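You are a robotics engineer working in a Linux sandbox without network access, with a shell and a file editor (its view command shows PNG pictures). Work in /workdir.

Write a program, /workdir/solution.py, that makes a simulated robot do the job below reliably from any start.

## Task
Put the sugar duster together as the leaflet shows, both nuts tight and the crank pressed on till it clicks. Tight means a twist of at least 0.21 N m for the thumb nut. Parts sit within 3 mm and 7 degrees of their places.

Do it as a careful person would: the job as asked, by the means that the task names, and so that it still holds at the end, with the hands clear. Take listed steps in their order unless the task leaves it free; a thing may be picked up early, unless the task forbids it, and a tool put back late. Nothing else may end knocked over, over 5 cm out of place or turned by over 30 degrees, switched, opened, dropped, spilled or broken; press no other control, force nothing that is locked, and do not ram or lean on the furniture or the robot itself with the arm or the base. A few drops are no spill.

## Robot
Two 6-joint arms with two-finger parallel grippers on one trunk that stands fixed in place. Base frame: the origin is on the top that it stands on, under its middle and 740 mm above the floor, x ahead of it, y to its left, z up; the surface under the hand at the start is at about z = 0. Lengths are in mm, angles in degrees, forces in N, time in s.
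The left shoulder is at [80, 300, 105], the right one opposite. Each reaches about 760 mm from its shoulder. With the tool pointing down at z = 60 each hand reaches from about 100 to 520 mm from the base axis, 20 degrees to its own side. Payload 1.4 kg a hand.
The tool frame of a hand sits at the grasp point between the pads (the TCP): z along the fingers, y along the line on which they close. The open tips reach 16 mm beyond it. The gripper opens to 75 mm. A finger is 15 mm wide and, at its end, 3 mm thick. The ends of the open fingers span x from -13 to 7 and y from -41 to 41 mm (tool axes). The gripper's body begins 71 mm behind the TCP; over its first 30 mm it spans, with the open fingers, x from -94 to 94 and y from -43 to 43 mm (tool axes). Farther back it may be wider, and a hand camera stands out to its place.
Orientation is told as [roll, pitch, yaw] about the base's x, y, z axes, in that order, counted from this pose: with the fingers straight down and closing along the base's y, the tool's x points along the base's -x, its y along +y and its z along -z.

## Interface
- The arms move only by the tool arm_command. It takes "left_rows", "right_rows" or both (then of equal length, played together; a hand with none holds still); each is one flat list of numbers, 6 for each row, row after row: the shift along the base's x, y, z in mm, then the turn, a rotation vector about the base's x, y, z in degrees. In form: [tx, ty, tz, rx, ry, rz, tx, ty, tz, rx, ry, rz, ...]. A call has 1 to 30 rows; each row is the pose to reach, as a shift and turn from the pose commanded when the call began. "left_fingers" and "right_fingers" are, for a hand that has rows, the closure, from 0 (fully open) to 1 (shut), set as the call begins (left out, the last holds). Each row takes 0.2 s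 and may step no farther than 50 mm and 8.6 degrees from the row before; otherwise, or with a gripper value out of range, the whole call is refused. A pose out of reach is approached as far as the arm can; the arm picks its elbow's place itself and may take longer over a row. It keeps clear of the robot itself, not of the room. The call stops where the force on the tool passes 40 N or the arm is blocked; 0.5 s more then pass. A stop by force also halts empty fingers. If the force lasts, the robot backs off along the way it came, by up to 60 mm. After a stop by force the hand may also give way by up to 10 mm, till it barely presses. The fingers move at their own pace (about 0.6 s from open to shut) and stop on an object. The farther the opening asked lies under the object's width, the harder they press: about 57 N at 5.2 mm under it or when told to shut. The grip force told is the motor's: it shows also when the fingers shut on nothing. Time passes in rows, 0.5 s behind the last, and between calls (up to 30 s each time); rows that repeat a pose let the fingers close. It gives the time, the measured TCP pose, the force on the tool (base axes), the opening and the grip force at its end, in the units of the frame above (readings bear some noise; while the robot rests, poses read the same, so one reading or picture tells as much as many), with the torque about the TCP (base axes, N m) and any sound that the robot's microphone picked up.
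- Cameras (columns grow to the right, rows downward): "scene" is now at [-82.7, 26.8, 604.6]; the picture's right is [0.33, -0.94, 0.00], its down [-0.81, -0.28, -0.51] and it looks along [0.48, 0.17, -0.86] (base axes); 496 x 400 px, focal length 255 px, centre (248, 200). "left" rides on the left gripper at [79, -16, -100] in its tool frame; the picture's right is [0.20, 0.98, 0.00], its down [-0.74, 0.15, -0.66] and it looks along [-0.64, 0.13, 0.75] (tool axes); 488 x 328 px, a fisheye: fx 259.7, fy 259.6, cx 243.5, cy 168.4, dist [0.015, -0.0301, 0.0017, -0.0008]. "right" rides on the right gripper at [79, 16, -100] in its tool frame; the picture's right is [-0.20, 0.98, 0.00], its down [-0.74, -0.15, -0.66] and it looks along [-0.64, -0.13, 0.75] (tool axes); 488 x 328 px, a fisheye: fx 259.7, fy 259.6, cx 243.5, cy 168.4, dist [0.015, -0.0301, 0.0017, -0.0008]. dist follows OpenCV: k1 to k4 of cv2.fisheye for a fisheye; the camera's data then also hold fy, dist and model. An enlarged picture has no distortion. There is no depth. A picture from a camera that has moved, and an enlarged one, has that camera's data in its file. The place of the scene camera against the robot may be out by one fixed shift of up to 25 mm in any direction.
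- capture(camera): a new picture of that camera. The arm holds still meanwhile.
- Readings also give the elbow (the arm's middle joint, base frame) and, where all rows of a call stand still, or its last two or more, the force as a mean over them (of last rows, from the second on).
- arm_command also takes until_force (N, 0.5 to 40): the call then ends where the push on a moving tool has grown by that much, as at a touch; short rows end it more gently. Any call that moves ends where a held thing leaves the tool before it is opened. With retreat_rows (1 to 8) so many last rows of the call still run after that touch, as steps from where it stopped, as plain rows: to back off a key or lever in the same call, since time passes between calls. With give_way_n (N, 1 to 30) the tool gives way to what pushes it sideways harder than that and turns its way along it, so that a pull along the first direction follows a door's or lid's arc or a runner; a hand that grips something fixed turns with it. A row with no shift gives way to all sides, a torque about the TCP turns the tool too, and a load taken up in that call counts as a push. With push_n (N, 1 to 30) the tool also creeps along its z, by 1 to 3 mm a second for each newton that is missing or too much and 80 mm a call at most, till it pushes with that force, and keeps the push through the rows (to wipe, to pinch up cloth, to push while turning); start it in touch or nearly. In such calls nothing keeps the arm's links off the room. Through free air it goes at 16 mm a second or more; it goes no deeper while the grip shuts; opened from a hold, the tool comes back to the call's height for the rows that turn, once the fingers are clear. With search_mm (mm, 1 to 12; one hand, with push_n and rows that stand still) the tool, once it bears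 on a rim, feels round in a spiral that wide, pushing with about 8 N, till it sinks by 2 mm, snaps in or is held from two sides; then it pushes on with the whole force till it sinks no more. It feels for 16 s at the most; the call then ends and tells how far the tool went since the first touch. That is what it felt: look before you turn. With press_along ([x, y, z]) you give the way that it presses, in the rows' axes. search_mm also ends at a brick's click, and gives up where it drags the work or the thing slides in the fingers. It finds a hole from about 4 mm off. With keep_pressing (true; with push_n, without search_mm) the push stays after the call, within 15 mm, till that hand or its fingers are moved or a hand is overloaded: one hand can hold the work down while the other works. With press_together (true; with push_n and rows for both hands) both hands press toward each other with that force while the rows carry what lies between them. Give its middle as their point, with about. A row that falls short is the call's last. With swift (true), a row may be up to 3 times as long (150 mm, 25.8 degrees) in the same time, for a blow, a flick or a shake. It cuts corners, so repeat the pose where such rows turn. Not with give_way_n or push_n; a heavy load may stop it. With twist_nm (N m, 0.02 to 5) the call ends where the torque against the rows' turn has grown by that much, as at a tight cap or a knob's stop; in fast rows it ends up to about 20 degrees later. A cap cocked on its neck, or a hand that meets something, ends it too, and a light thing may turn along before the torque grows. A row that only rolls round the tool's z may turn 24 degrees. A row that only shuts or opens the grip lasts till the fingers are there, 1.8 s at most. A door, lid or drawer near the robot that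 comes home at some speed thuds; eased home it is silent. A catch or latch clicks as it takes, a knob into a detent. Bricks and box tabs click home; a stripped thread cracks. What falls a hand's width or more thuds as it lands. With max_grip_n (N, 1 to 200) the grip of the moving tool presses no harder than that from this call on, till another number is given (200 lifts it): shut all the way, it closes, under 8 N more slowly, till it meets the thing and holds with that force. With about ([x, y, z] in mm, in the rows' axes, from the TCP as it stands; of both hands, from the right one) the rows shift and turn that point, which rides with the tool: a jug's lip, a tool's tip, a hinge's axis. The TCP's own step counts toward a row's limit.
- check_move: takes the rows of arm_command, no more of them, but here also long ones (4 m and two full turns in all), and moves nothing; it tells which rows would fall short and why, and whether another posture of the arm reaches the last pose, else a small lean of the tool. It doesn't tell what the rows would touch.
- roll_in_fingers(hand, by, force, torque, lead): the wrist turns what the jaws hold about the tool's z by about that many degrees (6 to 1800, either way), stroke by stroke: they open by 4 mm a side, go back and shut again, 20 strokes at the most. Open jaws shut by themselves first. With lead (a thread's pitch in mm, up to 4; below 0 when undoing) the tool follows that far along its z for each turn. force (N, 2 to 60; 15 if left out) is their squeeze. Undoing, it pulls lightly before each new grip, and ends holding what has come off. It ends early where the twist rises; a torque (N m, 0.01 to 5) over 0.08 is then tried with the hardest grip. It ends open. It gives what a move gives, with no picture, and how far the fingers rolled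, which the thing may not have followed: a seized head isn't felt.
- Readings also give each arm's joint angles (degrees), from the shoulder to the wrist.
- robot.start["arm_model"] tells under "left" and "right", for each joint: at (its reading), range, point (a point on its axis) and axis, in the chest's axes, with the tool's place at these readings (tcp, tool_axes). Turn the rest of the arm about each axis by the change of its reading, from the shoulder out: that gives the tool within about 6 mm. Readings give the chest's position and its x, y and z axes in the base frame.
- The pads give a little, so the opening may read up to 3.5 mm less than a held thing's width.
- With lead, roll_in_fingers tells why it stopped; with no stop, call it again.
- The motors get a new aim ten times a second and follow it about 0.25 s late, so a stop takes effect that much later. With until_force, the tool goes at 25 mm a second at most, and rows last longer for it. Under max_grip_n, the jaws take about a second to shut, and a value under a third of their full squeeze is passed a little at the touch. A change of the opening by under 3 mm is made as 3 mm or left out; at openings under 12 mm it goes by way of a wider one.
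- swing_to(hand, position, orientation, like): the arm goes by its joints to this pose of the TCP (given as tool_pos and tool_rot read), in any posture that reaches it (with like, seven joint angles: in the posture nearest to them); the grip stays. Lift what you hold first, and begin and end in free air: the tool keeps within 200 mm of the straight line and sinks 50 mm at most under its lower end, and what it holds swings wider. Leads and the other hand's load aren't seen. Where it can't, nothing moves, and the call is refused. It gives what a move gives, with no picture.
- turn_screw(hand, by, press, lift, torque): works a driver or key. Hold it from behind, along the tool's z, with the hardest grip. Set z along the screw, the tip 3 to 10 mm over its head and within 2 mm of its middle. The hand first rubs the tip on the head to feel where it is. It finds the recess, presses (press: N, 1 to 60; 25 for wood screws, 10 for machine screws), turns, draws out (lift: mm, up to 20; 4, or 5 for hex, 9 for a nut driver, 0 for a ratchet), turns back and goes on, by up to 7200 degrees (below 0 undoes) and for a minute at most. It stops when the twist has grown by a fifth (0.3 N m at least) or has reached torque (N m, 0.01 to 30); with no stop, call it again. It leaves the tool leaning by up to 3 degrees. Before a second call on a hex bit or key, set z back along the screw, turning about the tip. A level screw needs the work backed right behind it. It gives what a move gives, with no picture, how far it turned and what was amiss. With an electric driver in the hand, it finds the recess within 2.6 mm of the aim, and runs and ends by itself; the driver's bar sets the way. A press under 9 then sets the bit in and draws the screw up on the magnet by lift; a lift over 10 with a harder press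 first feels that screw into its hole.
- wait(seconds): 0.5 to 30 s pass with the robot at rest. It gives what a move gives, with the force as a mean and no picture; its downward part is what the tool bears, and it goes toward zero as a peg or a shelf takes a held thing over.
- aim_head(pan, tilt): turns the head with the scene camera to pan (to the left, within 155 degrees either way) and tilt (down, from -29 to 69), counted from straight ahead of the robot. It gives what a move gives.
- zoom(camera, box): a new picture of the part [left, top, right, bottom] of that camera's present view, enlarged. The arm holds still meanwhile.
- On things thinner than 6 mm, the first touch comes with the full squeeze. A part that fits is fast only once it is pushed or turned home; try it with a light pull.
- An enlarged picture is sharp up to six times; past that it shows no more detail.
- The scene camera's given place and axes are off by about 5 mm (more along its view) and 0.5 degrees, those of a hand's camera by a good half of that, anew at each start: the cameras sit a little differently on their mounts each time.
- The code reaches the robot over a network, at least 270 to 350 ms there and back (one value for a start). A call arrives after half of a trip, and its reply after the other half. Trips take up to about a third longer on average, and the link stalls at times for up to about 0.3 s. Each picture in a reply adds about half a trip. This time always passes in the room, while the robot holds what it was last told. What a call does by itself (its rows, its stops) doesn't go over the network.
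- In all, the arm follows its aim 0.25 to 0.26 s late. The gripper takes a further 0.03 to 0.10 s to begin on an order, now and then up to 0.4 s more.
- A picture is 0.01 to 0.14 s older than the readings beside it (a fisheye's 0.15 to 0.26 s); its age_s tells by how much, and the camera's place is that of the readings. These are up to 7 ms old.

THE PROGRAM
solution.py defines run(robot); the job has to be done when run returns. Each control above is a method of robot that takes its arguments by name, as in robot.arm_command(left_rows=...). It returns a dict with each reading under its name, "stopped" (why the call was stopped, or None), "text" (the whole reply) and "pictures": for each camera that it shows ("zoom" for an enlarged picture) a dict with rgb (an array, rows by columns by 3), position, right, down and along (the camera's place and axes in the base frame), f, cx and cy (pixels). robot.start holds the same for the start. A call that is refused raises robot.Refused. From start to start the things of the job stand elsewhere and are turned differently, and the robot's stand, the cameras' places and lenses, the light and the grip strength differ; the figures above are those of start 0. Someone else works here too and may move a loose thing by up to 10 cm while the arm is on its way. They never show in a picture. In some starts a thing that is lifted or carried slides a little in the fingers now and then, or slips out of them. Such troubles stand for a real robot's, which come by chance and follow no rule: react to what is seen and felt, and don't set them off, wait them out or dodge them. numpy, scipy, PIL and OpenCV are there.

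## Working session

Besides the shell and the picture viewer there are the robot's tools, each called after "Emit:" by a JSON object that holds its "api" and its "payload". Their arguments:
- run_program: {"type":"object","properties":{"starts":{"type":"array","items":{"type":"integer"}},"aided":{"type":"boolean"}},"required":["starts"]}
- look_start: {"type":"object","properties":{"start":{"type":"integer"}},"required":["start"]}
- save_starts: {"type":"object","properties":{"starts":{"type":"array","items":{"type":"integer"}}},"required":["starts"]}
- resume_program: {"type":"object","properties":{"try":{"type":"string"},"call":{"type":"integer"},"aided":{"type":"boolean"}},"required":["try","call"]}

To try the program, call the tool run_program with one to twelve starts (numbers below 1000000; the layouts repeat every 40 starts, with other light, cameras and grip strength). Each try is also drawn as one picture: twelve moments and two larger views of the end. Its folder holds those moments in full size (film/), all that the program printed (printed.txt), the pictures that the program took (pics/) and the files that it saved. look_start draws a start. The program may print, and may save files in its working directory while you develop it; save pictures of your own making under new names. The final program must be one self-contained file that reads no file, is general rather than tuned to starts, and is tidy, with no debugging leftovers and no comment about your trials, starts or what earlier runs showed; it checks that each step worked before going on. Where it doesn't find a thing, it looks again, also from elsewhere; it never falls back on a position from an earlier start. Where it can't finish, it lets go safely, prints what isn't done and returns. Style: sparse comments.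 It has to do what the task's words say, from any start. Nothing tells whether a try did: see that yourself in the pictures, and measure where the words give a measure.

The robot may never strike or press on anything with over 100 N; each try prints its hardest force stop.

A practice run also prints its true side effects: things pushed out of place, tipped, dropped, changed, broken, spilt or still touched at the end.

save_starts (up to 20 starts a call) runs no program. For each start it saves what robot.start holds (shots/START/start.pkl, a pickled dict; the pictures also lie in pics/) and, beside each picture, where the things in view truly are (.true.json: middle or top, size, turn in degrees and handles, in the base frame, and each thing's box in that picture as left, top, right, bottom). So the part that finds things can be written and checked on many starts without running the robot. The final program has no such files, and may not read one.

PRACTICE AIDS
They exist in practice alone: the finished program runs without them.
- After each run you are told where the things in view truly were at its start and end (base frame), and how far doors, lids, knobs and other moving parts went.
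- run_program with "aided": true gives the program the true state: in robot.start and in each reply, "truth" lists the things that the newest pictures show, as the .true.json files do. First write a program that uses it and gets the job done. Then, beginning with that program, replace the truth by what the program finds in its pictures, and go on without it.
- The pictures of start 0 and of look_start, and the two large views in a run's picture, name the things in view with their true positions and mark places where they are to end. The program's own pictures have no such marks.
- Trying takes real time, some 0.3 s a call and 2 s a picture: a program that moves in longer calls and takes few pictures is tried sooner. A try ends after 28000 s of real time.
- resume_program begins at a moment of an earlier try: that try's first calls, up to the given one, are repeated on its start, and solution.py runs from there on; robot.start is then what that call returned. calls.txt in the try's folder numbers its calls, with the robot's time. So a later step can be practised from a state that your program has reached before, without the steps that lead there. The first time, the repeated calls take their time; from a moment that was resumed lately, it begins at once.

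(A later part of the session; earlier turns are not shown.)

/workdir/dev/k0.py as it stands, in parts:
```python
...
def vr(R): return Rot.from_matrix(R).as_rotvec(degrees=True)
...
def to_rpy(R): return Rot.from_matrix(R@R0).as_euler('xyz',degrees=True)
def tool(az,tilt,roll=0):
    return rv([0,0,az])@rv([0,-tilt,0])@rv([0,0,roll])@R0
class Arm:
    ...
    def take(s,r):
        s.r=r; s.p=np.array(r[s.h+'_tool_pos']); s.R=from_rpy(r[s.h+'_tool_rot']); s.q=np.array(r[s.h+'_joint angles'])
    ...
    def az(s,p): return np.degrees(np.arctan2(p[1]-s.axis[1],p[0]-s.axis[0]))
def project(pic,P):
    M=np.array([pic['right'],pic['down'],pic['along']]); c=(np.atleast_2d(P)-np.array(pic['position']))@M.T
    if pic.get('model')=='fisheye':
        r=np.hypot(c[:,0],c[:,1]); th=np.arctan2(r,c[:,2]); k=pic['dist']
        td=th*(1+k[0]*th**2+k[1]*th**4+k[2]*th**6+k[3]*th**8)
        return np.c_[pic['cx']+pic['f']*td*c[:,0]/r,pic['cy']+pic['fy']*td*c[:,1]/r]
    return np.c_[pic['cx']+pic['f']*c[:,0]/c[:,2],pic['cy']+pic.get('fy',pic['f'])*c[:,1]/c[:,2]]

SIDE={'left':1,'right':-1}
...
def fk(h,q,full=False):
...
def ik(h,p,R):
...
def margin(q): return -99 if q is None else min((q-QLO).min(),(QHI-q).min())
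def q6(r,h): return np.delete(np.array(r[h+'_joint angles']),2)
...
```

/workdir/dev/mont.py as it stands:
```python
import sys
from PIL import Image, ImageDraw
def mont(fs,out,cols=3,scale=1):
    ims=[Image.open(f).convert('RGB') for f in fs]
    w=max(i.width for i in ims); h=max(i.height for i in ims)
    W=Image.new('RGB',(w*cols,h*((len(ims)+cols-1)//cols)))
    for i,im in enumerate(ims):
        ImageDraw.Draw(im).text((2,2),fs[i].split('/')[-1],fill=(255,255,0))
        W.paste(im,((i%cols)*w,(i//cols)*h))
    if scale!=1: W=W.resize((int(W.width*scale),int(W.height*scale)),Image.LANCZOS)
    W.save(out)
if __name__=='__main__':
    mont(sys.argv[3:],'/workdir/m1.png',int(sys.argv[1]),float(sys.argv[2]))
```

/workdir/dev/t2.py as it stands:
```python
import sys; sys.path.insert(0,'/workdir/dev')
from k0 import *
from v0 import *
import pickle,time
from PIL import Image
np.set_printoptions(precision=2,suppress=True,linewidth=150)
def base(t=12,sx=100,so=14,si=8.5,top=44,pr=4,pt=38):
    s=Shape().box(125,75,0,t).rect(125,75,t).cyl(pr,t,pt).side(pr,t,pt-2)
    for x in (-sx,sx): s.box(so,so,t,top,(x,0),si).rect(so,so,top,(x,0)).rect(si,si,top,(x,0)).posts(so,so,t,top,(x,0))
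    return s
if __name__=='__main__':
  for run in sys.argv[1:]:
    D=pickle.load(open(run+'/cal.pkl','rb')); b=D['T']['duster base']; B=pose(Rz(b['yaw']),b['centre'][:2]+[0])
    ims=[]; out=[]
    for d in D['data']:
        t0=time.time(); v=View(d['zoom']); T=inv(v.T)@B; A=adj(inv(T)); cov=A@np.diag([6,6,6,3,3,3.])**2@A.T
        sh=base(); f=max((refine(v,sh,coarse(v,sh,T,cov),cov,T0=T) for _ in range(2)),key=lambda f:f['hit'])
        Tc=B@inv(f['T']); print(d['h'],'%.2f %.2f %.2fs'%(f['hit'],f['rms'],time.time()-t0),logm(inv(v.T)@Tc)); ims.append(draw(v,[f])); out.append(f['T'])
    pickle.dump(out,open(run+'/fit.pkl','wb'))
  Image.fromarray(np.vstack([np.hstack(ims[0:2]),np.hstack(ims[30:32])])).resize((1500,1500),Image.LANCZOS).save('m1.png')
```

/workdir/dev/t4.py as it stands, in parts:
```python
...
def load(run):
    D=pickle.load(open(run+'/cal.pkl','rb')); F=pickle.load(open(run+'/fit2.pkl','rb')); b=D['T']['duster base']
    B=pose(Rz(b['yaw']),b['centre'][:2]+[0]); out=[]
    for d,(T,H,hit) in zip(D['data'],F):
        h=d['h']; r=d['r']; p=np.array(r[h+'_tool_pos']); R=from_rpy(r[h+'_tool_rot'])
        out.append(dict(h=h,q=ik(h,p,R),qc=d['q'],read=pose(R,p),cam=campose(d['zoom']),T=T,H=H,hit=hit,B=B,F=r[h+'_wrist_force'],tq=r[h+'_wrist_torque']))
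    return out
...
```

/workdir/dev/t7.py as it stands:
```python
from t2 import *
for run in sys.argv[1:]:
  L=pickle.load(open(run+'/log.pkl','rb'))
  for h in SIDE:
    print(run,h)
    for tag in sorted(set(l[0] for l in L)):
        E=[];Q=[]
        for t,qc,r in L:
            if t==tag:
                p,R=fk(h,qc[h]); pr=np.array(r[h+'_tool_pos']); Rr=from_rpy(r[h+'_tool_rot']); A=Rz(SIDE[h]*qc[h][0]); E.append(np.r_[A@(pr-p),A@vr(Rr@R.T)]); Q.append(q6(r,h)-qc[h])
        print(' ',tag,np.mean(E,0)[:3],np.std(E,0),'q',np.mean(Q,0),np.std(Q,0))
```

Emit:
{"api": "run_program", "payload": {"starts": [1,2,3], "aided": true}}

```text
start 1: the program ran to its end; ended at 232 s after 58 calls; force stops 0; side effects: none; picture: runs/007_start1/film.png
truly, at the start (base frame, mm): duster base middle [346.0, 91.0, 22.0], turned -98.0 degrees; bearing ring middle [272.0, 264.0, 9.0], turned -169.0 degrees; catch pan middle [292.0, 450.0, 16.0], turned -90.0 degrees; wire grid middle [448.0, 450.0, 17.0], turned -90.0 degrees; hopper bridge middle [488.0, -210.0, 17.0], turned -90.0 degrees; square column middle [495.0, 345.0, 66.0], turned -90.0 degrees; square column middle [495.0, 290.0, 66.0], turned -90.0 degrees; spout collar middle [164.0, -352.0, 15.0], turned -79.0 degrees; hopper tube middle [145.0, -144.0, 26.0], turned 131.0 degrees; sieve cup middle [254.0, -250.0, 32.0], turned -13.0 degrees; stirring paddle middle [361.0, -126.0, 49.0], turned -126.0 degrees; hopper lid middle [343.0, -203.0, 12.0], turned 125.0 degrees; shaft bush middle [356.0, -278.0, 14.0], turned -178.0 degrees; thumb nut middle [325.0, 320.0, 11.0], turned -90.0 degrees; thumb nut middle [368.0, 310.0, 11.0], turned 107.0 degrees; crank handle middle [427.0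, -180.0, 19.0], turned 86.0 degrees
truly, at the end (base frame, mm): duster base middle [346.0, 91.0, 22.0], turned -98.0 degrees; bearing ring middle [272.0, 264.0, 9.0], turned -169.0 degrees; catch pan middle [292.0, 450.0, 16.0], turned -90.0 degrees; wire grid middle [448.0, 450.0, 17.0], turned -90.0 degrees; hopper bridge middle [488.0, -210.0, 17.0], turned -90.0 degrees; square column middle [495.0, 345.0, 66.0], turned -90.0 degrees; square column middle [495.0, 290.0, 66.0], turned -90.0 degrees; hopper tube middle [145.0, -144.0, 26.0], turned 131.0 degrees; sieve cup middle [254.0, -250.0, 32.0], turned -13.0 degrees; stirring paddle middle [361.0, -126.0, 49.0], turned -126.0 degrees; hopper lid middle [343.0, -203.0, 12.0], turned 125.0 degrees; shaft bush middle [356.0, -278.0, 14.0], turned -178.0 degrees; thumb nut middle [325.0, 320.0, 11.0], turned -90.0 degrees; thumb nut middle [368.0, 310.0, 11.0], turned 107.0 degrees; crank handle middle [427.0, -180.0, 19.0], turned 86.0 degrees; sugar duster leaflet middle [635.0, -260.0, 133.0], turned -90.0 degrees

start 2: the program ran to its end; ended at 233 s after 58 calls; force stops 0; side effects: none; picture: runs/007_start2/film.png
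truly, at the start (base frame, mm): duster base middle [321.0, 183.0, 22.0], turned -102.0 degrees; catch pan middle [276.0, 547.0, 16.0], turned 33.0 degrees; wire grid middle [448.0, 550.0, 17.0], turned -90.0 degrees; hopper bridge middle [488.0, -110.0, 17.0], turned -90.0 degrees; square column middle [495.0, 445.0, 66.0], turned -90.0 degrees; spout collar middle [258.0, -25.0, 19.0], turned -90.0 degrees; hopper tube middle [241.0, -156.0, 30.0], turned 93.0 degrees; sieve cup middle [161.0, -74.0, 28.0], turned 77.0 degrees; stirring paddle middle [419.0, -53.0, 49.0], turned 19.0 degrees; hopper lid middle [335.0, -110.0, 12.0], turned -90.0 degrees; shaft bush middle [360.0, -181.0, 14.0], turned 28.0 degrees; thumb nut middle [327.0, 387.0, 11.0], turned -143.0 degrees; thumb nut middle [426.0, 409.0, 11.0], turned 29.0 degrees; crank handle middle [416.0, -184.0, 19.0], turned -54.0 degrees; hopper tray middle [370.0, -110.0, 7.0], turned -90.0 degrees; pan tray middle [370.0, 490.0, 12.0], turned -90.0 degrees
truly, at the end (base frame, mm): duster base middle [227.0, 184.0, 22.0], turned -106.0 degrees; catch pan middle [276.0, 547.0, 16.0], turned 33.0 degrees; wire grid middle [448.0, 550.0, 17.0], turned -90.0 degrees; hopper bridge middle [488.0, -110.0, 17.0], turned -90.0 degrees; square column middle [495.0, 445.0, 66.0], turned -90.0 degrees; square column middle [495.0, 390.0, 66.0], turned -90.0 degrees; spout collar middle [258.0, -25.0, 19.0], turned -90.0 degrees; hopper tube middle [241.0, -156.0, 30.0], turned 93.0 degrees; sieve cup middle [161.0, -74.0, 28.0], turned 77.0 degrees; stirring paddle middle [419.0, -53.0, 49.0], turned 19.0 degrees; hopper lid middle [335.0, -110.0, 12.0], turned -90.0 degrees; shaft bush middle [360.0, -181.0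, 14.0], turned 28.0 degrees; thumb nut middle [327.0, 387.0, 11.0], turned -143.0 degrees; thumb nut middle [426.0, 409.0, 11.0], turned 29.0 degrees; crank handle middle [416.0, -184.0, 19.0], turned -54.0 degrees; sugar duster leaflet middle [638.0, -169.0, 133.0], turned -90.0 degrees

start 3: the program ran to its end; ended at 234 s after 58 calls; force stops 0; side effects: none; picture: runs/007_start3/film.png
truly, at the start (base frame, mm): duster base middle [353.0, 97.0, 22.0], turned -89.0 degrees; bearing ring middle [170.0, 285.0, 5.0], turned 141.0 degrees; catch pan middle [300.0, 431.0, 16.0], turned -101.0 degrees; wire grid middle [453.0, 451.0, 17.0], turned -89.0 degrees; hopper bridge middle [488.0, -210.0, 17.0], turned -90.0 degrees; square column middle [501.0, 346.0, 66.0], turned -89.0 degrees; square column middle [502.0, 291.0, 66.0], turned -89.0 degrees; spout collar middle [304.0, -379.0, 15.0], turned 44.0 degrees; hopper tube middle [177.0, -322.0, 26.0], turned -166.0 degrees; sieve cup middle [103.0, -130.0, 28.0], turned 90.0 degrees; stirring paddle middle [352.0, -97.0, 49.0], turned -84.0 degrees; hopper lid middle [333.0, -198.0, 12.0], turned 81.0 degrees; shaft bush middle [425.0, -279.0, 14.0], turned -70.0 degrees; thumb nut middle [332.0, 320.0, 11.0], turned -89.0 degrees; thumb nut middle [445.0, 362.0, 11.0], turned -179.0 degrees; crank handle middle [407.0, -156.0, 19.0], turned -71.0 degrees
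truly, at the end (base frame, mm): duster base middle [353.0, 97.0, 22.0], turned -89.0 degrees; bearing ring middle [170.0, 285.0, 5.0], turned 141.0 degrees; catch pan middle [300.0, 431.0, 16.0], turned -101.0 degrees; wire grid middle [453.0, 451.0, 17.0], turned -89.0 degrees; hopper bridge middle [488.0, -210.0, 17.0], turned -90.0 degrees; square column middle [501.0, 346.0, 66.0], turned -89.0 degrees; square column middle [502.0, 291.0, 66.0], turned -89.0 degrees; hopper tube middle [177.0, -322.0, 26.0], turned -166.0 degrees; sieve cup middle [103.0, -130.0, 28.0], turned 90.0 degrees; stirring paddle middle [352.0, -97.0, 49.0], turned -84.0 degrees; hopper lid middle [333.0, -198.0, 12.0], turned 81.0 degrees; shaft bush middle [425.0, -279.0, 14.0], turned -70.0 degrees; thumb nut middle [332.0, 320.0, 11.0], turned -89.0 degrees; thumb nut middle [445.0, 362.0, 11.0], turned -179.0 degrees; crank handle middle [407.0, -156.0, 19.0], turned -71.0 degrees; sugar duster leaflet middle [635.0, -260.0, 133.0], turned -90.0 degrees
```

```bash
cd /workdir; ls -l --time-style=full-iso runs/007*/log.pkl; python3 dev/t7.py runs/007*
```

```text
-rw-r--r-- 1 agent agent 249890 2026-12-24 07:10:43.395089136 +0000 runs/007_start1/log.pkl
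-rw-r--r-- 1 agent agent 262986 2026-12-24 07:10:43.571089143 +0000 runs/007_start2/log.pkl
-rw-r--r-- 1 agent agent 249917 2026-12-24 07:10:42.355089098 +0000 runs/007_start3/log.pkl
runs/007_start1 left
  A [-0.4  -0.06 -2.8 ] [1.18 0.66 1.18 0.18 0.3  0.13] q [0.03 0.33 0.05 0.17 0.08 0.03] [0.08 0.1  0.21 0.27 0.2  0.07]
  B [-0.3   0.01 -1.84] [0.95 0.64 1.02 0.08 0.2  0.05] q [0.04 0.19 0.08 0.05 0.14 0.  ] [0.09 0.13 0.24 0.13 0.1  0.08]
  C [-0.39  0.23 -2.23] [0.5  0.43 0.83 0.08 0.12 0.08] q [-0.03  0.25  0.08  0.08  0.08  0.02] [0.07 0.1  0.16 0.11 0.09 0.06]
  D [-0.48  0.16 -4.4 ] [1.3  0.55 1.15 0.18 0.27 0.17] q [-0.02  0.32  0.38 -0.08  0.03 -0.14] [0.09 0.17 0.17 0.3  0.24 0.13]
  E [-0.15  0.26 -2.66] [0.9  0.37 0.81 0.04 0.16 0.09] q [0.01 0.32 0.07 0.08 0.05 0.01] [0.06 0.22 0.21 0.09 0.09 0.08]
  F [-0.79  0.28 -2.84] [0.54 0.65 0.79 0.07 0.16 0.11] q [ 0.01  0.26  0.19  0.11  0.1  -0.01] [0.08 0.1  0.1  0.14 0.06 0.09]
  w [-0.77  0.3  -2.84] [0.52 0.66 0.78 0.07 0.16 0.11] q [ 0.01  0.26  0.19  0.11  0.1  -0.01] [0.08 0.1  0.1  0.14 0.06 0.09]
runs/007_start1 right
  A [-0.84  0.54 -6.4 ] [1.24 0.69 3.14 0.15 0.46 0.16] q [0.08 0.36 0.46 0.01 0.1  0.07] [0.04 0.35 0.32 0.38 0.19 0.11]
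  B [-0.87  0.16 -5.52] [0.86 0.6  1.45 0.05 0.21 0.06] q [ 0.05  0.2   0.65 -0.16  0.14  0.03] [0.07 0.33 0.48 0.31 0.07 0.08]
  C [-0.15  0.28 -3.21] [0.71 0.44 1.23 0.04 0.18 0.08] q [ 0.06  0.22  0.17 -0.01  0.09 -0.01] [0.05 0.18 0.35 0.22 0.05 0.06]
  D [-1.04  0.11 -4.19] [1.78 0.76 2.7  0.16 0.4  0.18] q [ 0.03  0.08  0.58 -0.09  0.03 -0.12] [0.04 0.41 0.36 0.37 0.18 0.13]
  E [-0.34 -0.38 -2.35] [0.44 0.4  1.83 0.07 0.21 0.11] q [-0.02  0.17  0.09  0.09  0.09 -0.07] [0.05 0.2  0.25 0.17 0.09 0.13]
  F [-0.17 -0.12 -5.2 ] [0.57 0.46 2.47 0.03 0.28 0.06] q [ 0.01  0.32  0.37 -0.13  0.11 -0.06] [0.08 0.25 0.15 0.2  0.06 0.07]
  w [-0.18 -0.07 -5.2 ] [0.58 0.41 2.53 0.03 0.31 0.08] q [ 0.02  0.31  0.4  -0.13  0.11 -0.05] [0.07 0.26 0.13 0.2  0.06 0.09]
runs/007_start2 left
  A [-0.33 -0.08 -3.53] [0.87 0.83 0.92 0.11 0.2  0.14] q [0.06 0.4  0.08 0.13 0.08 0.04] [0.12 0.13 0.17 0.19 0.17 0.11]
  B [-0.77  0.32 -2.25] [0.65 0.39 0.84 0.06 0.17 0.11] q [ 0.    0.06  0.36 -0.09  0.1  -0.03] [0.08 0.17 0.2  0.14 0.06 0.1 ]
  C [-0.33  0.08 -1.23] [0.63 0.65 1.32 0.05 0.22 0.04] q [ 0.01  0.18 -0.02  0.16  0.07  0.07] [0.11 0.16 0.31 0.16 0.07 0.07]
  D [-0.04  0.24 -3.78] [1.04 1.11 1.26 0.21 0.26 0.18] q [-0.03  0.34  0.26 -0.08 -0.04 -0.05] [0.09 0.18 0.26 0.21 0.25 0.1 ]
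  E [-0.41  0.51 -2.62] [0.69 0.59 0.54 0.03 0.1  0.06] q [-0.08  0.22  0.17 -0.03 -0.02 -0.05] [0.11 0.18 0.26 0.16 0.06 0.1 ]
  F [-0.46  0.49 -2.5 ] [0.35 0.37 0.76 0.05 0.1  0.06] q [-0.01  0.19  0.25 -0.02  0.11 -0.05] [0.07 0.12 0.15 0.1  0.05 0.06]
  w [-0.41  0.48 -2.47] [0.34 0.4  0.76 0.05 0.1  0.06] q [-0.01  0.19  0.22 -0.02  0.11 -0.05] [0.07 0.12 0.15 0.1  0.05 0.06]
runs/007_start2 right
  A [-0.65  0.16 -5.02] [0.76 0.66 3.65 0.18 0.45 0.11] q [ 0.04  0.23  0.5  -0.09  0.1   0.06] [0.08 0.23 0.57 0.3  0.16 0.12]
  B [-0.67  0.34 -3.17] [0.67 0.54 2.96 0.1  0.38 0.08] q [ 0.11  0.11  0.36 -0.08  0.19 -0.05] [0.06 0.31 0.36 0.23 0.12 0.07]
  C [ 0.13 -0.01 -3.02] [0.84 0.93 2.13 0.07 0.2  0.09] q [ 0.01  0.31  0.    0.08  0.   -0.08] [0.11 0.2  0.47 0.23 0.11 0.08]
  D [-0.61  0.39 -4.  ] [0.55 0.92 3.32 0.15 0.34 0.15] q [ 0.06  0.17  0.41 -0.08  0.01 -0.14] [0.11 0.31 0.3  0.23 0.18 0.12]
  E [-0.19  0.07 -4.29] [0.55 0.73 2.48 0.09 0.31 0.06] q [ 0.01  0.28  0.34 -0.11  0.02  0.  ] [0.09 0.24 0.35 0.19 0.11 0.09]
  F [-0.53  0.25 -4.02] [0.54 0.6  2.36 0.11 0.27 0.1 ] q [ 0.06  0.14  0.42 -0.1   0.16 -0.05] [0.1  0.17 0.31 0.19 0.12 0.06]
  w [-0.52  0.3  -3.97] [0.56 0.53 2.3  0.11 0.27 0.1 ] q [ 0.07  0.14  0.42 -0.1   0.17 -0.05] [0.08 0.17 0.31 0.19 0.13 0.06]
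runs/007_start3 left
  A [-0.55 -0.09 -4.07] [0.91 0.56 0.61 0.1  0.14 0.14] q [ 0.03  0.32  0.33 -0.02  0.05  0.02] [0.06 0.25 0.29 0.14 0.1  0.13]
  B [-0.39  0.58 -2.02] [0.79 0.46 0.4  0.06 0.11 0.09] q [-0.04  0.1   0.26 -0.08  0.09  0.  ] [0.08 0.19 0.21 0.13 0.12 0.11]
  C [-0.52  0.01 -1.98] [0.49 0.64 0.64 0.05 0.18 0.13] q [0.04 0.16 0.1  0.07 0.09 0.04] [0.07 0.12 0.12 0.17 0.04 0.08]
  D [-0.87 -0.12 -3.04] [0.9  0.85 1.3  0.15 0.22 0.12] q [ 0.03  0.12  0.38 -0.05  0.03 -0.09] [0.14 0.2  0.23 0.2  0.17 0.18]
  E [-0.17  0.14 -2.56] [0.45 0.44 0.85 0.09 0.12 0.09] q [-0.01  0.28  0.11  0.03  0.02  0.04] [0.06 0.16 0.25 0.16 0.08 0.1 ]
  F [-0.71  0.14 -2.39] [0.7  0.35 0.71 0.02 0.1  0.08] q [-0.    0.13  0.24  0.03  0.05  0.05] [0.05 0.12 0.2  0.12 0.06 0.08]
  w [-0.7   0.19 -2.4 ] [0.7  0.31 0.67 0.02 0.1  0.09] q [-0.    0.13  0.24  0.03  0.05  0.06] [0.05 0.12 0.2  0.12 0.06 0.1 ]
runs/007_start3 right
  A [-0.46  0.14 -6.88] [0.87 0.75 2.39 0.09 0.32 0.06] q [ 0.08  0.41  0.54 -0.14  0.13 -0.01] [0.09 0.35 0.39 0.18 0.13 0.08]
  B [-0.59  0.26 -5.52] [0.79 0.86 2.49 0.05 0.31 0.09] q [ 0.08  0.21  0.62 -0.21  0.2  -0.01] [0.12 0.3  0.38 0.21 0.11 0.1 ]
  C [-0.73 -0.14 -2.83] [0.53 0.31 2.15 0.07 0.24 0.04] q [ 0.01  0.01  0.5  -0.19  0.09  0.04] [0.07 0.2  0.39 0.24 0.09 0.04]
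  D [-0.59  0.86 -3.96] [0.75 0.83 4.89 0.17 0.61 0.15] q [ 0.08  0.09  0.56 -0.2   0.   -0.09] [0.11 0.37 0.52 0.29 0.25 0.07]
  E [-0.92 -0.21 -3.54] [0.64 0.36 1.57 0.05 0.2  0.07] q [ 0.04  0.03  0.54 -0.13  0.14  0.01] [0.07 0.2  0.35 0.21 0.08 0.06]
  F [-0.16 -0.31 -3.13] [0.58 0.31 3.98 0.05 0.51 0.04] q [-0.01  0.17  0.29 -0.1   0.11 -0.09] [0.03 0.29 0.38 0.14 0.04 0.07]
  w [-0.16 -0.28 -3.13] [0.57 0.35 3.94 0.04 0.48 0.03] q [-0.01  0.17  0.29 -0.1   0.11 -0.09] [0.03 0.29 0.38 0.14 0.04 0.07]
```

```bash
cd /workdir; df -h . | tail -1
cat > dev/e5.py <<'EOF'
import time,os,pickle
def run(robot):
    for box in ([0,0,488,328],[200,130,288,206],[194,0,294,100],[194,0,294,20],[100,50,200,100],[100,50,150,150],[0,0,100,100],[194,-60,294,40],[230.5,60.5,270.5,90.5],[240,60,250,70],[100,0,388,160]):
        try:
            r=robot.zoom(camera='left',box=box); p=r['pictures']['zoom']; s=p['rgb'].shape
            print(box,s,p['f'],p['cx'],p['cy'],'range x %.3f %.3f y %.3f %.3f'%(-p['cx']/p['f'],(s[1]-p['cx'])/p['f'],-p['cy']/p['f'],(s[0]-p['cy'])/p['f']),list(r)[:8])
            import cv2
            k=robot.start['pictures']['left']; K=np.array([[k['f'],0,k['cx']],[0,k['fy'],k['cy']],[0,0,1]])
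            mx,my=(box[0]+box[2])/2,(box[1]+box[3])/2
            print(cv2.fisheye.undistortPoints(np.array([[[box[0],box[1]],[box[2],box[1]],[box[0],box[3]],[box[2],box[3]],[mx,my]]],float),K,np.array(k['dist'])).round(3).tolist())
        except robot.Refused as e: print(box,e)
    for box in ([100,100,200,120],[100,100,120,200],[-20,0,50,50]):
        try:
            r=robot.zoom(camera='scene',box=box); p=r['pictures']['zoom']; print(box,p['rgb'].shape,p['f'],p['cx'],p['cy'])
        except robot.Refused as e: print(box,e)
    A=Arm(robot,'left'); B=Arm(robot,'right')
    p=np.array([300,0,200.])
    def sw(h,p,R):
        print(h,ik(h,p,R)); robot.swing_to(hand=h,position=list(map(float,p)),orientation=list(map(float,to_rpy(R))))
    sw('left',np.array([300,100,230.]),tool(-50,55))
    sw('right',np.array([340,-40,200.]),tool(90,40))
    for c in (0,.33,.67,1,0):
        r=robot.arm_command(left_rows=[0]*30,right_rows=[0]*30,left_fingers=c); print(c,r['left_opening'],r['left_tool_pos'])
        robot.zoom(camera='left',box=[60,60,428,328])
        robot.zoom(camera='right',box=[130,10,360,200])
    robot.aim_head(pan=10,tilt=45); robot.zoom(camera='scene',box=[170,130,320,250])
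EOF
cat dev/k0.py dev/e5.py > solution.py
```

```text
/dev/vda        252G  1.6G   80G   2% /
```

Emit:
{"api": "run_program", "payload": {"starts": [1], "aided": true}}

```text
start 1: the program ran to its end; ended at 28 s after 33 calls; force stops 0; side effects: none; picture: runs/008_start1/film.png
truly, at the start (base frame, mm): duster base middle [346.0, 91.0, 22.0], turned -98.0 degrees; bearing ring middle [272.0, 264.0, 9.0], turned -169.0 degrees; catch pan middle [292.0, 450.0, 16.0], turned -90.0 degrees; wire grid middle [448.0, 450.0, 17.0], turned -90.0 degrees; hopper bridge middle [488.0, -210.0, 17.0], turned -90.0 degrees; square column middle [495.0, 345.0, 66.0], turned -90.0 degrees; square column middle [495.0, 290.0, 66.0], turned -90.0 degrees; spout collar middle [164.0, -352.0, 15.0], turned -79.0 degrees; hopper tube middle [145.0, -144.0, 26.0], turned 131.0 degrees; sieve cup middle [254.0, -250.0, 32.0], turned -13.0 degrees; stirring paddle middle [361.0, -126.0, 49.0], turned -126.0 degrees; hopper lid middle [343.0, -203.0, 12.0], turned 125.0 degrees; shaft bush middle [356.0, -278.0, 14.0], turned -178.0 degrees; thumb nut middle [325.0, 320.0, 11.0], turned -90.0 degrees; thumb nut middle [368.0, 310.0, 11.0], turned 107.0 degrees; crank handle middle [427.0, -180.0, 19.0], turned 86.0 degrees
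truly, at the end (base frame, mm): duster base middle [346.0, 91.0, 22.0], turned -98.0 degrees; bearing ring middle [272.0, 264.0, 9.0], turned -169.0 degrees; catch pan middle [292.0, 450.0, 16.0], turned -90.0 degrees; wire grid middle [448.0, 450.0, 17.0], turned -90.0 degrees; hopper bridge middle [488.0, -210.0, 17.0], turned -90.0 degrees; square column middle [495.0, 345.0, 66.0], turned -90.0 degrees; square column middle [495.0, 290.0, 66.0], turned -90.0 degrees; spout collar middle [164.0, -352.0, 15.0], turned -79.0 degrees; hopper tube middle [145.0, -144.0, 26.0], turned 131.0 degrees; sieve cup middle [254.0, -250.0, 32.0], turned -13.0 degrees; stirring paddle middle [361.0, -126.0, 49.0], turned -126.0 degrees; hopper lid middle [343.0, -203.0, 12.0], turned 125.0 degrees; shaft bush middle [356.0, -278.0, 14.0], turned -178.0 degrees; thumb nut middle [325.0, 320.0, 11.0], turned -90.0 degrees; thumb nut middle [368.0, 310.0, 11.0], turned 107.0 degrees; crank handle middle [427.0, -180.0, 19.0], turned 86.0 degrees
, [0.231, -0.769], [-0.197, -0.273], [0.201, -0.273], [0.002, -0.49]]]
[194, 0, 294, 20] (488, 488, 3) 1068.5 241.4 997.7 range x -0.226 0.231 y -0.934 -0.477 ['stopped', 'text', '4.11 times; it has an f, cx and cy of its own', 'truth', 'pictures']
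[[[-0.226, -0.769], [0.231, -0.769], [-0.217, -0.651], [0.222, -0.652], [0.002, -0.698]]]
[100, 50, 200, 100] (488, 488, 3) 978.5 657.0 648.2 range x -0.671 -0.173 y -0.662 -0.164 ['stopped', 'text', '3.77 times; it has an f, cx and cy of its own', 'truth', 'pictures']
[[[-0.672, -0.554], [-0.182, -0.495], [-0.633, -0.302], [-0.173, -0.272], [-0.394, -0.394]]]
[100, 50, 150, 150] (488, 488, 3) 1016.7 776.5 563.4 range x -0.764 -0.284 y -0.554 -0.074 ['stopped', 'text', '3.91 times; it has an f, cx and cy of its own', 'truth', 'pictures']
[[[-0.672, -0.554], [-0.406, -0.514], [-0.616, -0.079], [-0.377, -0.074], [-0.503, -0.29]]]
[0, 0, 100, 100] (488, 488, 3) 264.8 567.6 567.6 range x -2.144 -0.301 y -2.144 -0.301 ['stopped', 'text', '1.02 times; it has an f, cx and cy of its own', 'truth', 'pictures']
[[[-2.015, -1.394], [-0.747, -0.877], [-1.457, -0.409], [-0.633, -0.302], [-1.029, -0.63]]]
[194, -60, 294, 40] -60 is not a number from 0 to 328
[230.5, 60.5, 270.5, 90.5] (488, 488, 3) 1820.4 191.3 927.4 range x -0.105 0.163 y -0.509 -0.241 ['stopped', 'text', '7.01 times; it has an f, cx and cy of its own', 'truth', 'pictures']
[[[-0.053, -0.441], [0.111, -0.442], [-0.052, -0.309], [0.107, -0.31], [0.028, -0.373]]]
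[240, 60, 250, 70] (488, 488, 3) 1820.4 232.7 1008.9 range x -0.128 0.140 y -0.554 -0.286 ['stopped', 'text', '7.01 times; it has an f, cx and cy of its own', 'truth', 'pictures']
[[[-0.014, -0.443], [0.027, -0.443], [-0.014, -0.398], [0.026, -0.398], [0.006, -0.42]]]
[100, 0, 388, 160] (488, 488, 3) 325.0 242.7 392.0 range x -0.747 0.755 y -1.206 0.295 ['stopped', 'text', '1.25 times; it has an f, cx and cy of its own', 'truth', 'pictures']
[[[-0.747, -0.877], [0.754, -0.88], [-0.616, -0.036], [0.621, -0.036], [0.002, -0.354]]]
[100, 100, 200, 120] (400, 496, 3) 1024.6 734.1 646.4
[100, 100, 120, 200] (400, 496, 3) 826.3 800.0 400.0
[-20, 0, 50, 50] -20 is not a number from 0 to 496
left [ 34.28723657 -26.91474616 115.84168974  37.10478746  77.18295581
  -9.16640224]
right [ 33.71857463   8.62955105  82.12844029  64.26609119  57.67954007
 -48.93729431]
0 75.2 [299.3, 102.7, 233.3]
0.33 50.0 [299.2, 102.1, 233.3]
0.67 24.8 [299.5, 102.3, 231.7]
1 0.0 [299.4, 102.0, 231.5]
0 74.8 [299.0, 101.8, 231.3]
```

```bash
cd /workdir; R=$(ls -d runs/*/ | tail -1); cat ${R}printed.txt | head -c 3300; python3 dev/mont.py 4 0.9 $(ls ${R}pics/*zoom.png | tail -11) $(ls ${R}pics/*zoom.png | head -1)
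```

```text
[0, 0, 488, 328] (488, 488, 3) 113.8 243.8 243.8 range x -2.142 2.146 y -2.142 2.146 ['stopped', 'text', '0.44 times; it has an f, cx and cy of its own', 'truth', 'pictures']
[[[-2.015, -1.394], [2.041, -1.406], [-1.915, 1.256], [1.939, 1.266], [0.002, -0.017]]]
[200, 130, 288, 206] (488, 488, 3) 1416.8 241.3 245.9 range x -0.170 0.174 y -0.174 0.171 ['stopped', 'text', '5.46 times; it has an f, cx and cy of its own', 'truth', 'pictures']
[[[-0.17, -0.15], [0.174, -0.15], [-0.17, 0.147], [0.174, 0.147], [0.002, -0.002]]]
[194, 0, 294, 100] (488, 488, 3) 976.6 241.5 751.1 range x -0.247 0.252 y -0.769 -0.269 ['stopped', 'text', '3.76 times; it has an f, cx and cy of its own', 'truth', 'pictures']
[[[-0.226, -0.769], [0.231, -0.769], [-0.197, -0.273], [0.201, -0.273], [0.002, -0.49]]]
[194, 0, 294, 20] (488, 488, 3) 1068.5 241.4 997.7 range x -0.226 0.231 y -0.934 -0.477 ['stopped', 'text', '4.11 times; it has an f, cx and cy of its own', 'truth', 'pictures']
[[[-0.226, -0.769], [0.231, -0.769], [-0.217, -0.651], [0.222, -0.652], [0.002, -0.698]]]
[100, 50, 200, 100] (488, 488, 3) 978.5 657.0 648.2 range x -0.671 -0.173 y -0.662 -0.164 ['stopped', 'text', '3.77 times; it has an f, cx and cy of its own', 'truth', 'pictures']
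[[[-0.672, -0.554], [-0.182, -0.495], [-0.633, -0.302], [-0.173, -0.272], [-0.394, -0.394]]]
[100, 50, 150, 150] (488, 488, 3) 1016.7 776.5 563.4 range x -0.764 -0.284 y -0.554 -0.074 ['stopped', 'text', '3.91 times; it has an f, cx and cy of its own', 'truth', 'pictures']
[[[-0.672, -0.554], [-0.406, -0.514], [-0.616, -0.079], [-0.377, -0.074], [-0.503, -0.29]]]
[0, 0, 100, 100] (488, 488, 3) 264.8 567.6 567.6 range x -2.144 -0.301 y -2.144 -0.301 ['stopped', 'text', '1.02 times; it has an f, cx and cy of its own', 'truth', 'pictures']
[[[-2.015, -1.394], [-0.747, -0.877], [-1.457, -0.409], [-0.633, -0.302], [-1.029, -0.63]]]
[194, -60, 294, 40] -60 is not a number from 0 to 328
[230.5, 60.5, 270.5, 90.5] (488, 488, 3) 1820.4 191.3 927.4 range x -0.105 0.163 y -0.509 -0.241 ['stopped', 'text', '7.01 times; it has an f, cx and cy of its own', 'truth', 'pictures']
[[[-0.053, -0.441], [0.111, -0.442], [-0.052, -0.309], [0.107, -0.31], [0.028, -0.373]]]
[240, 60, 250, 70] (488, 488, 3) 1820.4 232.7 1008.9 range x -0.128 0.140 y -0.554 -0.286 ['stopped', 'text', '7.01 times; it has an f, cx and cy of its own', 'truth', 'pictures']
[[[-0.014, -0.443], [0.027, -0.443], [-0.014, -0.398], [0.026, -0.398], [0.006, -0.42]]]
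[100, 0, 388, 160] (488, 488, 3) 325.0 242.7 392.0 range x -0.747 0.755 y -1.206 0.295 ['stopped', 'text', '1.25 times; it has an f, cx and cy of its own', 'truth', 'pictures']
[[[-0.747, -0.877], [0.754, -0.88], [-0.616, -0.036], [0.621, -0.036], [0.002, -0.354]]]
[100, 100, 200, 120] (400, 496, 3) 1024.6 734.1 646.4
[100, 100, 120, 200] (400, 496, 3) 826.3 800.0 400.0
[-20, 0, 50, 50] -20 is not a number from 0 to 496
left [ 34.28723657 -26.91474616 115.84168974  37.10478746  77.18295581
  -9.16640224]
right [ 33.71857463   8.62955105  82.12844029  64.26609119  57.67954007
 -48.93729431]
0 75.2 [299.3, 102.7, 233.3]
0.33 50.0 [299.2, 102.1, 233.3]
0.67 24.8 [299.5, 102.3, 231.7]
1 0.0 [299.4, 102.0, 231.5]
0 74.8 [299.0, 101.8, 231.3]
```

View /workdir/m1.png

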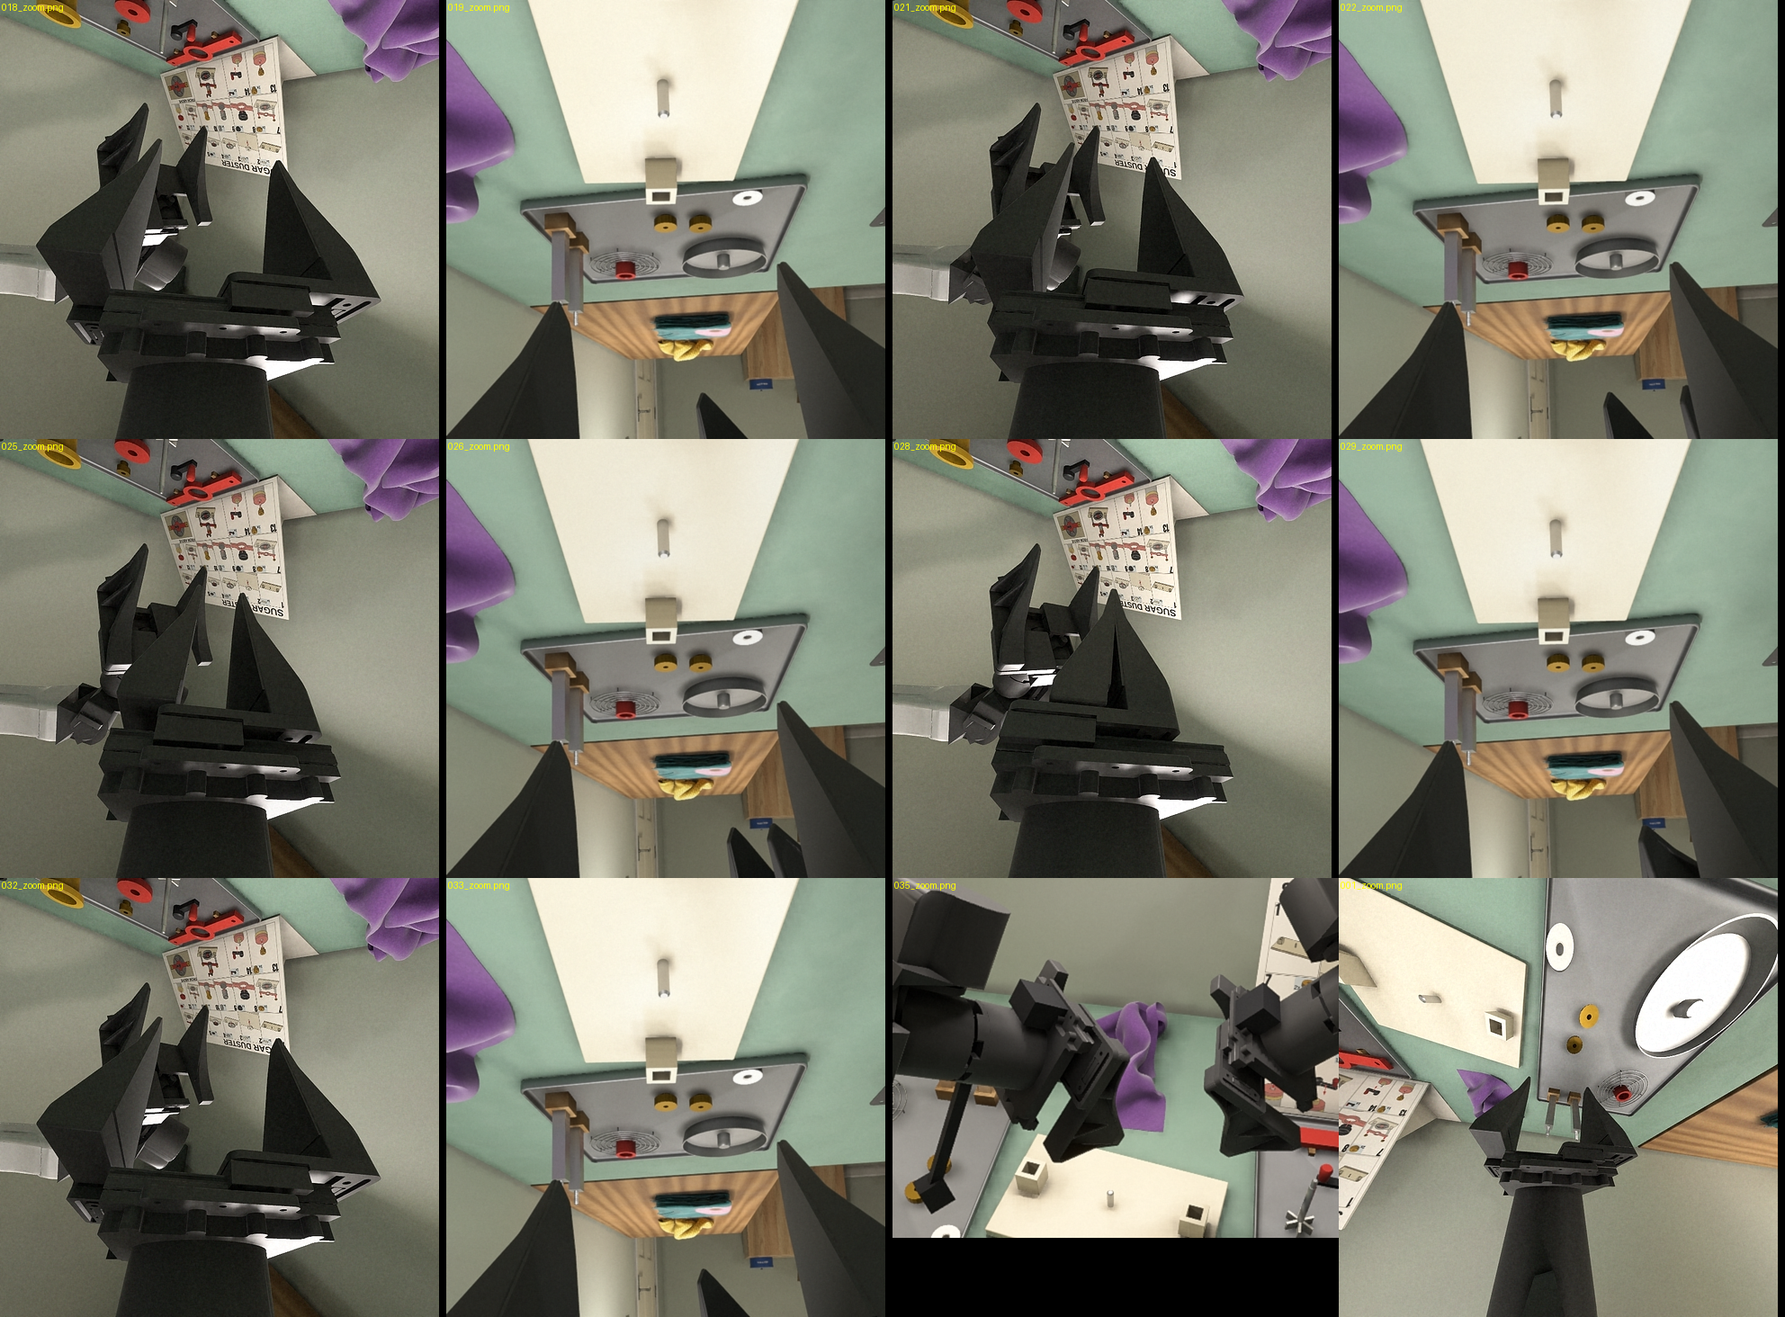

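```bash
cd /workdir
cat > dev/e2.py <<'EOF'
import time,os,pickle
def run(robot):
    T={}
    for t in robot.start['truth']: T.setdefault(t['name'],t)
    rng=np.random.default_rng(1); data=[]
    arms={h:Arm(robot,h) for h in SIDE}
    park=np.array([0,-35,90,60,90,0.]); qc={}
    def swing(h,q):
        p,R=fk(h,q); r=robot.swing_to(hand=h,position=list(map(float,p)),orientation=list(map(float,to_rpy(R))),like=list(map(float,np.insert(q,2,0)))); arms[h].take(r); qc[h]=q
    def cmd(h,seq):
        p0,Rs=fk(h,qc[h]); r=robot.arm_command(**{h+'_rows':[float(x) for q in seq for p,R in [fk(h,q)] for x in np.r_[p-p0,vr(R@Rs.T)]]},swift=True); qc[h]=seq[-1]; arms[h].take(r); return r
    d0=np.array([.4,1.2,-.6,.7,.7,.7]); pt=[a*(-1)**i for i,a in enumerate(np.linspace(1.8,.8,5)) for _ in range(2)]+[0,0]
    for h in arms: swing(h,np.r_[q6(arms[h].r,h)[0],park[1:]]); swing(h,park)
    for h,A in arms.items():
        n=0
        while n<24:
            c=np.array(T['duster base']['centre'])
            R=tool(A.az(c)+rng.uniform(-70,70),rng.uniform(-10,45),rng.uniform(-70,70))
            d=R@np.array([rng.uniform(-.6,-.15),rng.uniform(-.3,.3),.94]); d/=np.linalg.norm(d); dist=rng.uniform(200,420)
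            p=c-d*dist-R@[79,0,-100]; q=ik(h,p,R)
            if margin(q)<4 or q[2]<28 or p[2]<(165 if np.linalg.norm(p[:2]-c[:2])>110 else 110) or abs(q[4]-90)>65 or p[0]<200: continue
            n+=1; q0=qc[h]; m=int(np.abs(q-q0).max()/9)+2
            cmd(h,[q0+(q-q0)*i/m for i in range(1,m+1)]); cmd(h,[q+d0*a for a in pt])
            s=SIDE[h]; Rc=R@np.array([[.203*s,.979,0],[-.739,.153*s,-.656],[-.643,.133*s,.755]]).T
            pic=dict(robot.start['pictures'][h],position=p+R@[78,-16*s,-100],right=Rc[:,0],down=Rc[:,1],along=Rc[:,2])
            u=project(pic,c)[0]; w=min(260*330/dist,300); x0=int(np.clip(u[0]-w/2,0,488-w)); y0=int(np.clip(u[1],1,326))
            z=robot.zoom(camera=h,box=[x0,y0,x0+int(w),y0+2])
            for t in z['truth']: T[t['name']]=t
            data.append(dict(h=h,q=q,r={k:v for k,v in A.r.items() if k!='pictures'},zoom=z['pictures']['zoom'],base=T['duster base']))
        q0=qc[h]; m=int(np.abs(park-q0).max()/9)+2; cmd(h,[q0+(park-q0)*i/m for i in range(1,m+1)])
    r=robot.capture(camera='scene'); pic=r['pictures']['scene']; u=project(pic,c)[0]
    z=robot.zoom(camera='scene',box=[int(u[0]-55),int(u[1]-45),int(u[0]+55),int(u[1]+45)])
    pickle.dump(dict(data=data,T=T,scene=pic,szoom=z['pictures']['zoom']),open('cal.pkl','wb'))
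    robot.aim_head(pan=0,tilt=40); pic=robot.capture(camera='scene')['pictures']['scene']; out=[]
    al=np.array(pic['along']); c=np.array(pic['position'])+al*480
    for name,R in (('side',np.c_[np.cross(al,[0,-1,0]),al,[0,-1,0]]),('top',np.c_[-al,np.cross([0,-1,0],-al),[0,-1,0]])):
        U,_,V=np.linalg.svd(R); R=U@V; q=ik('left',c+[0,-20,0],R); print(name,q)
        if margin(q)<0: continue
        swing('left',q); robot.wait(seconds=1)
        for cl in (0,1):
            robot.arm_command(left_rows=[0]*30,left_fingers=cl)
            z=robot.zoom(camera='scene',box=[120,140,290,260]); out.append((z['pictures']['zoom'],robot.wait(seconds=.5)))
    pickle.dump(out,open('grip.pkl','wb'))
EOF
cat dev/k0.py dev/e2.py > solution.py
```

```text
(no output)
```

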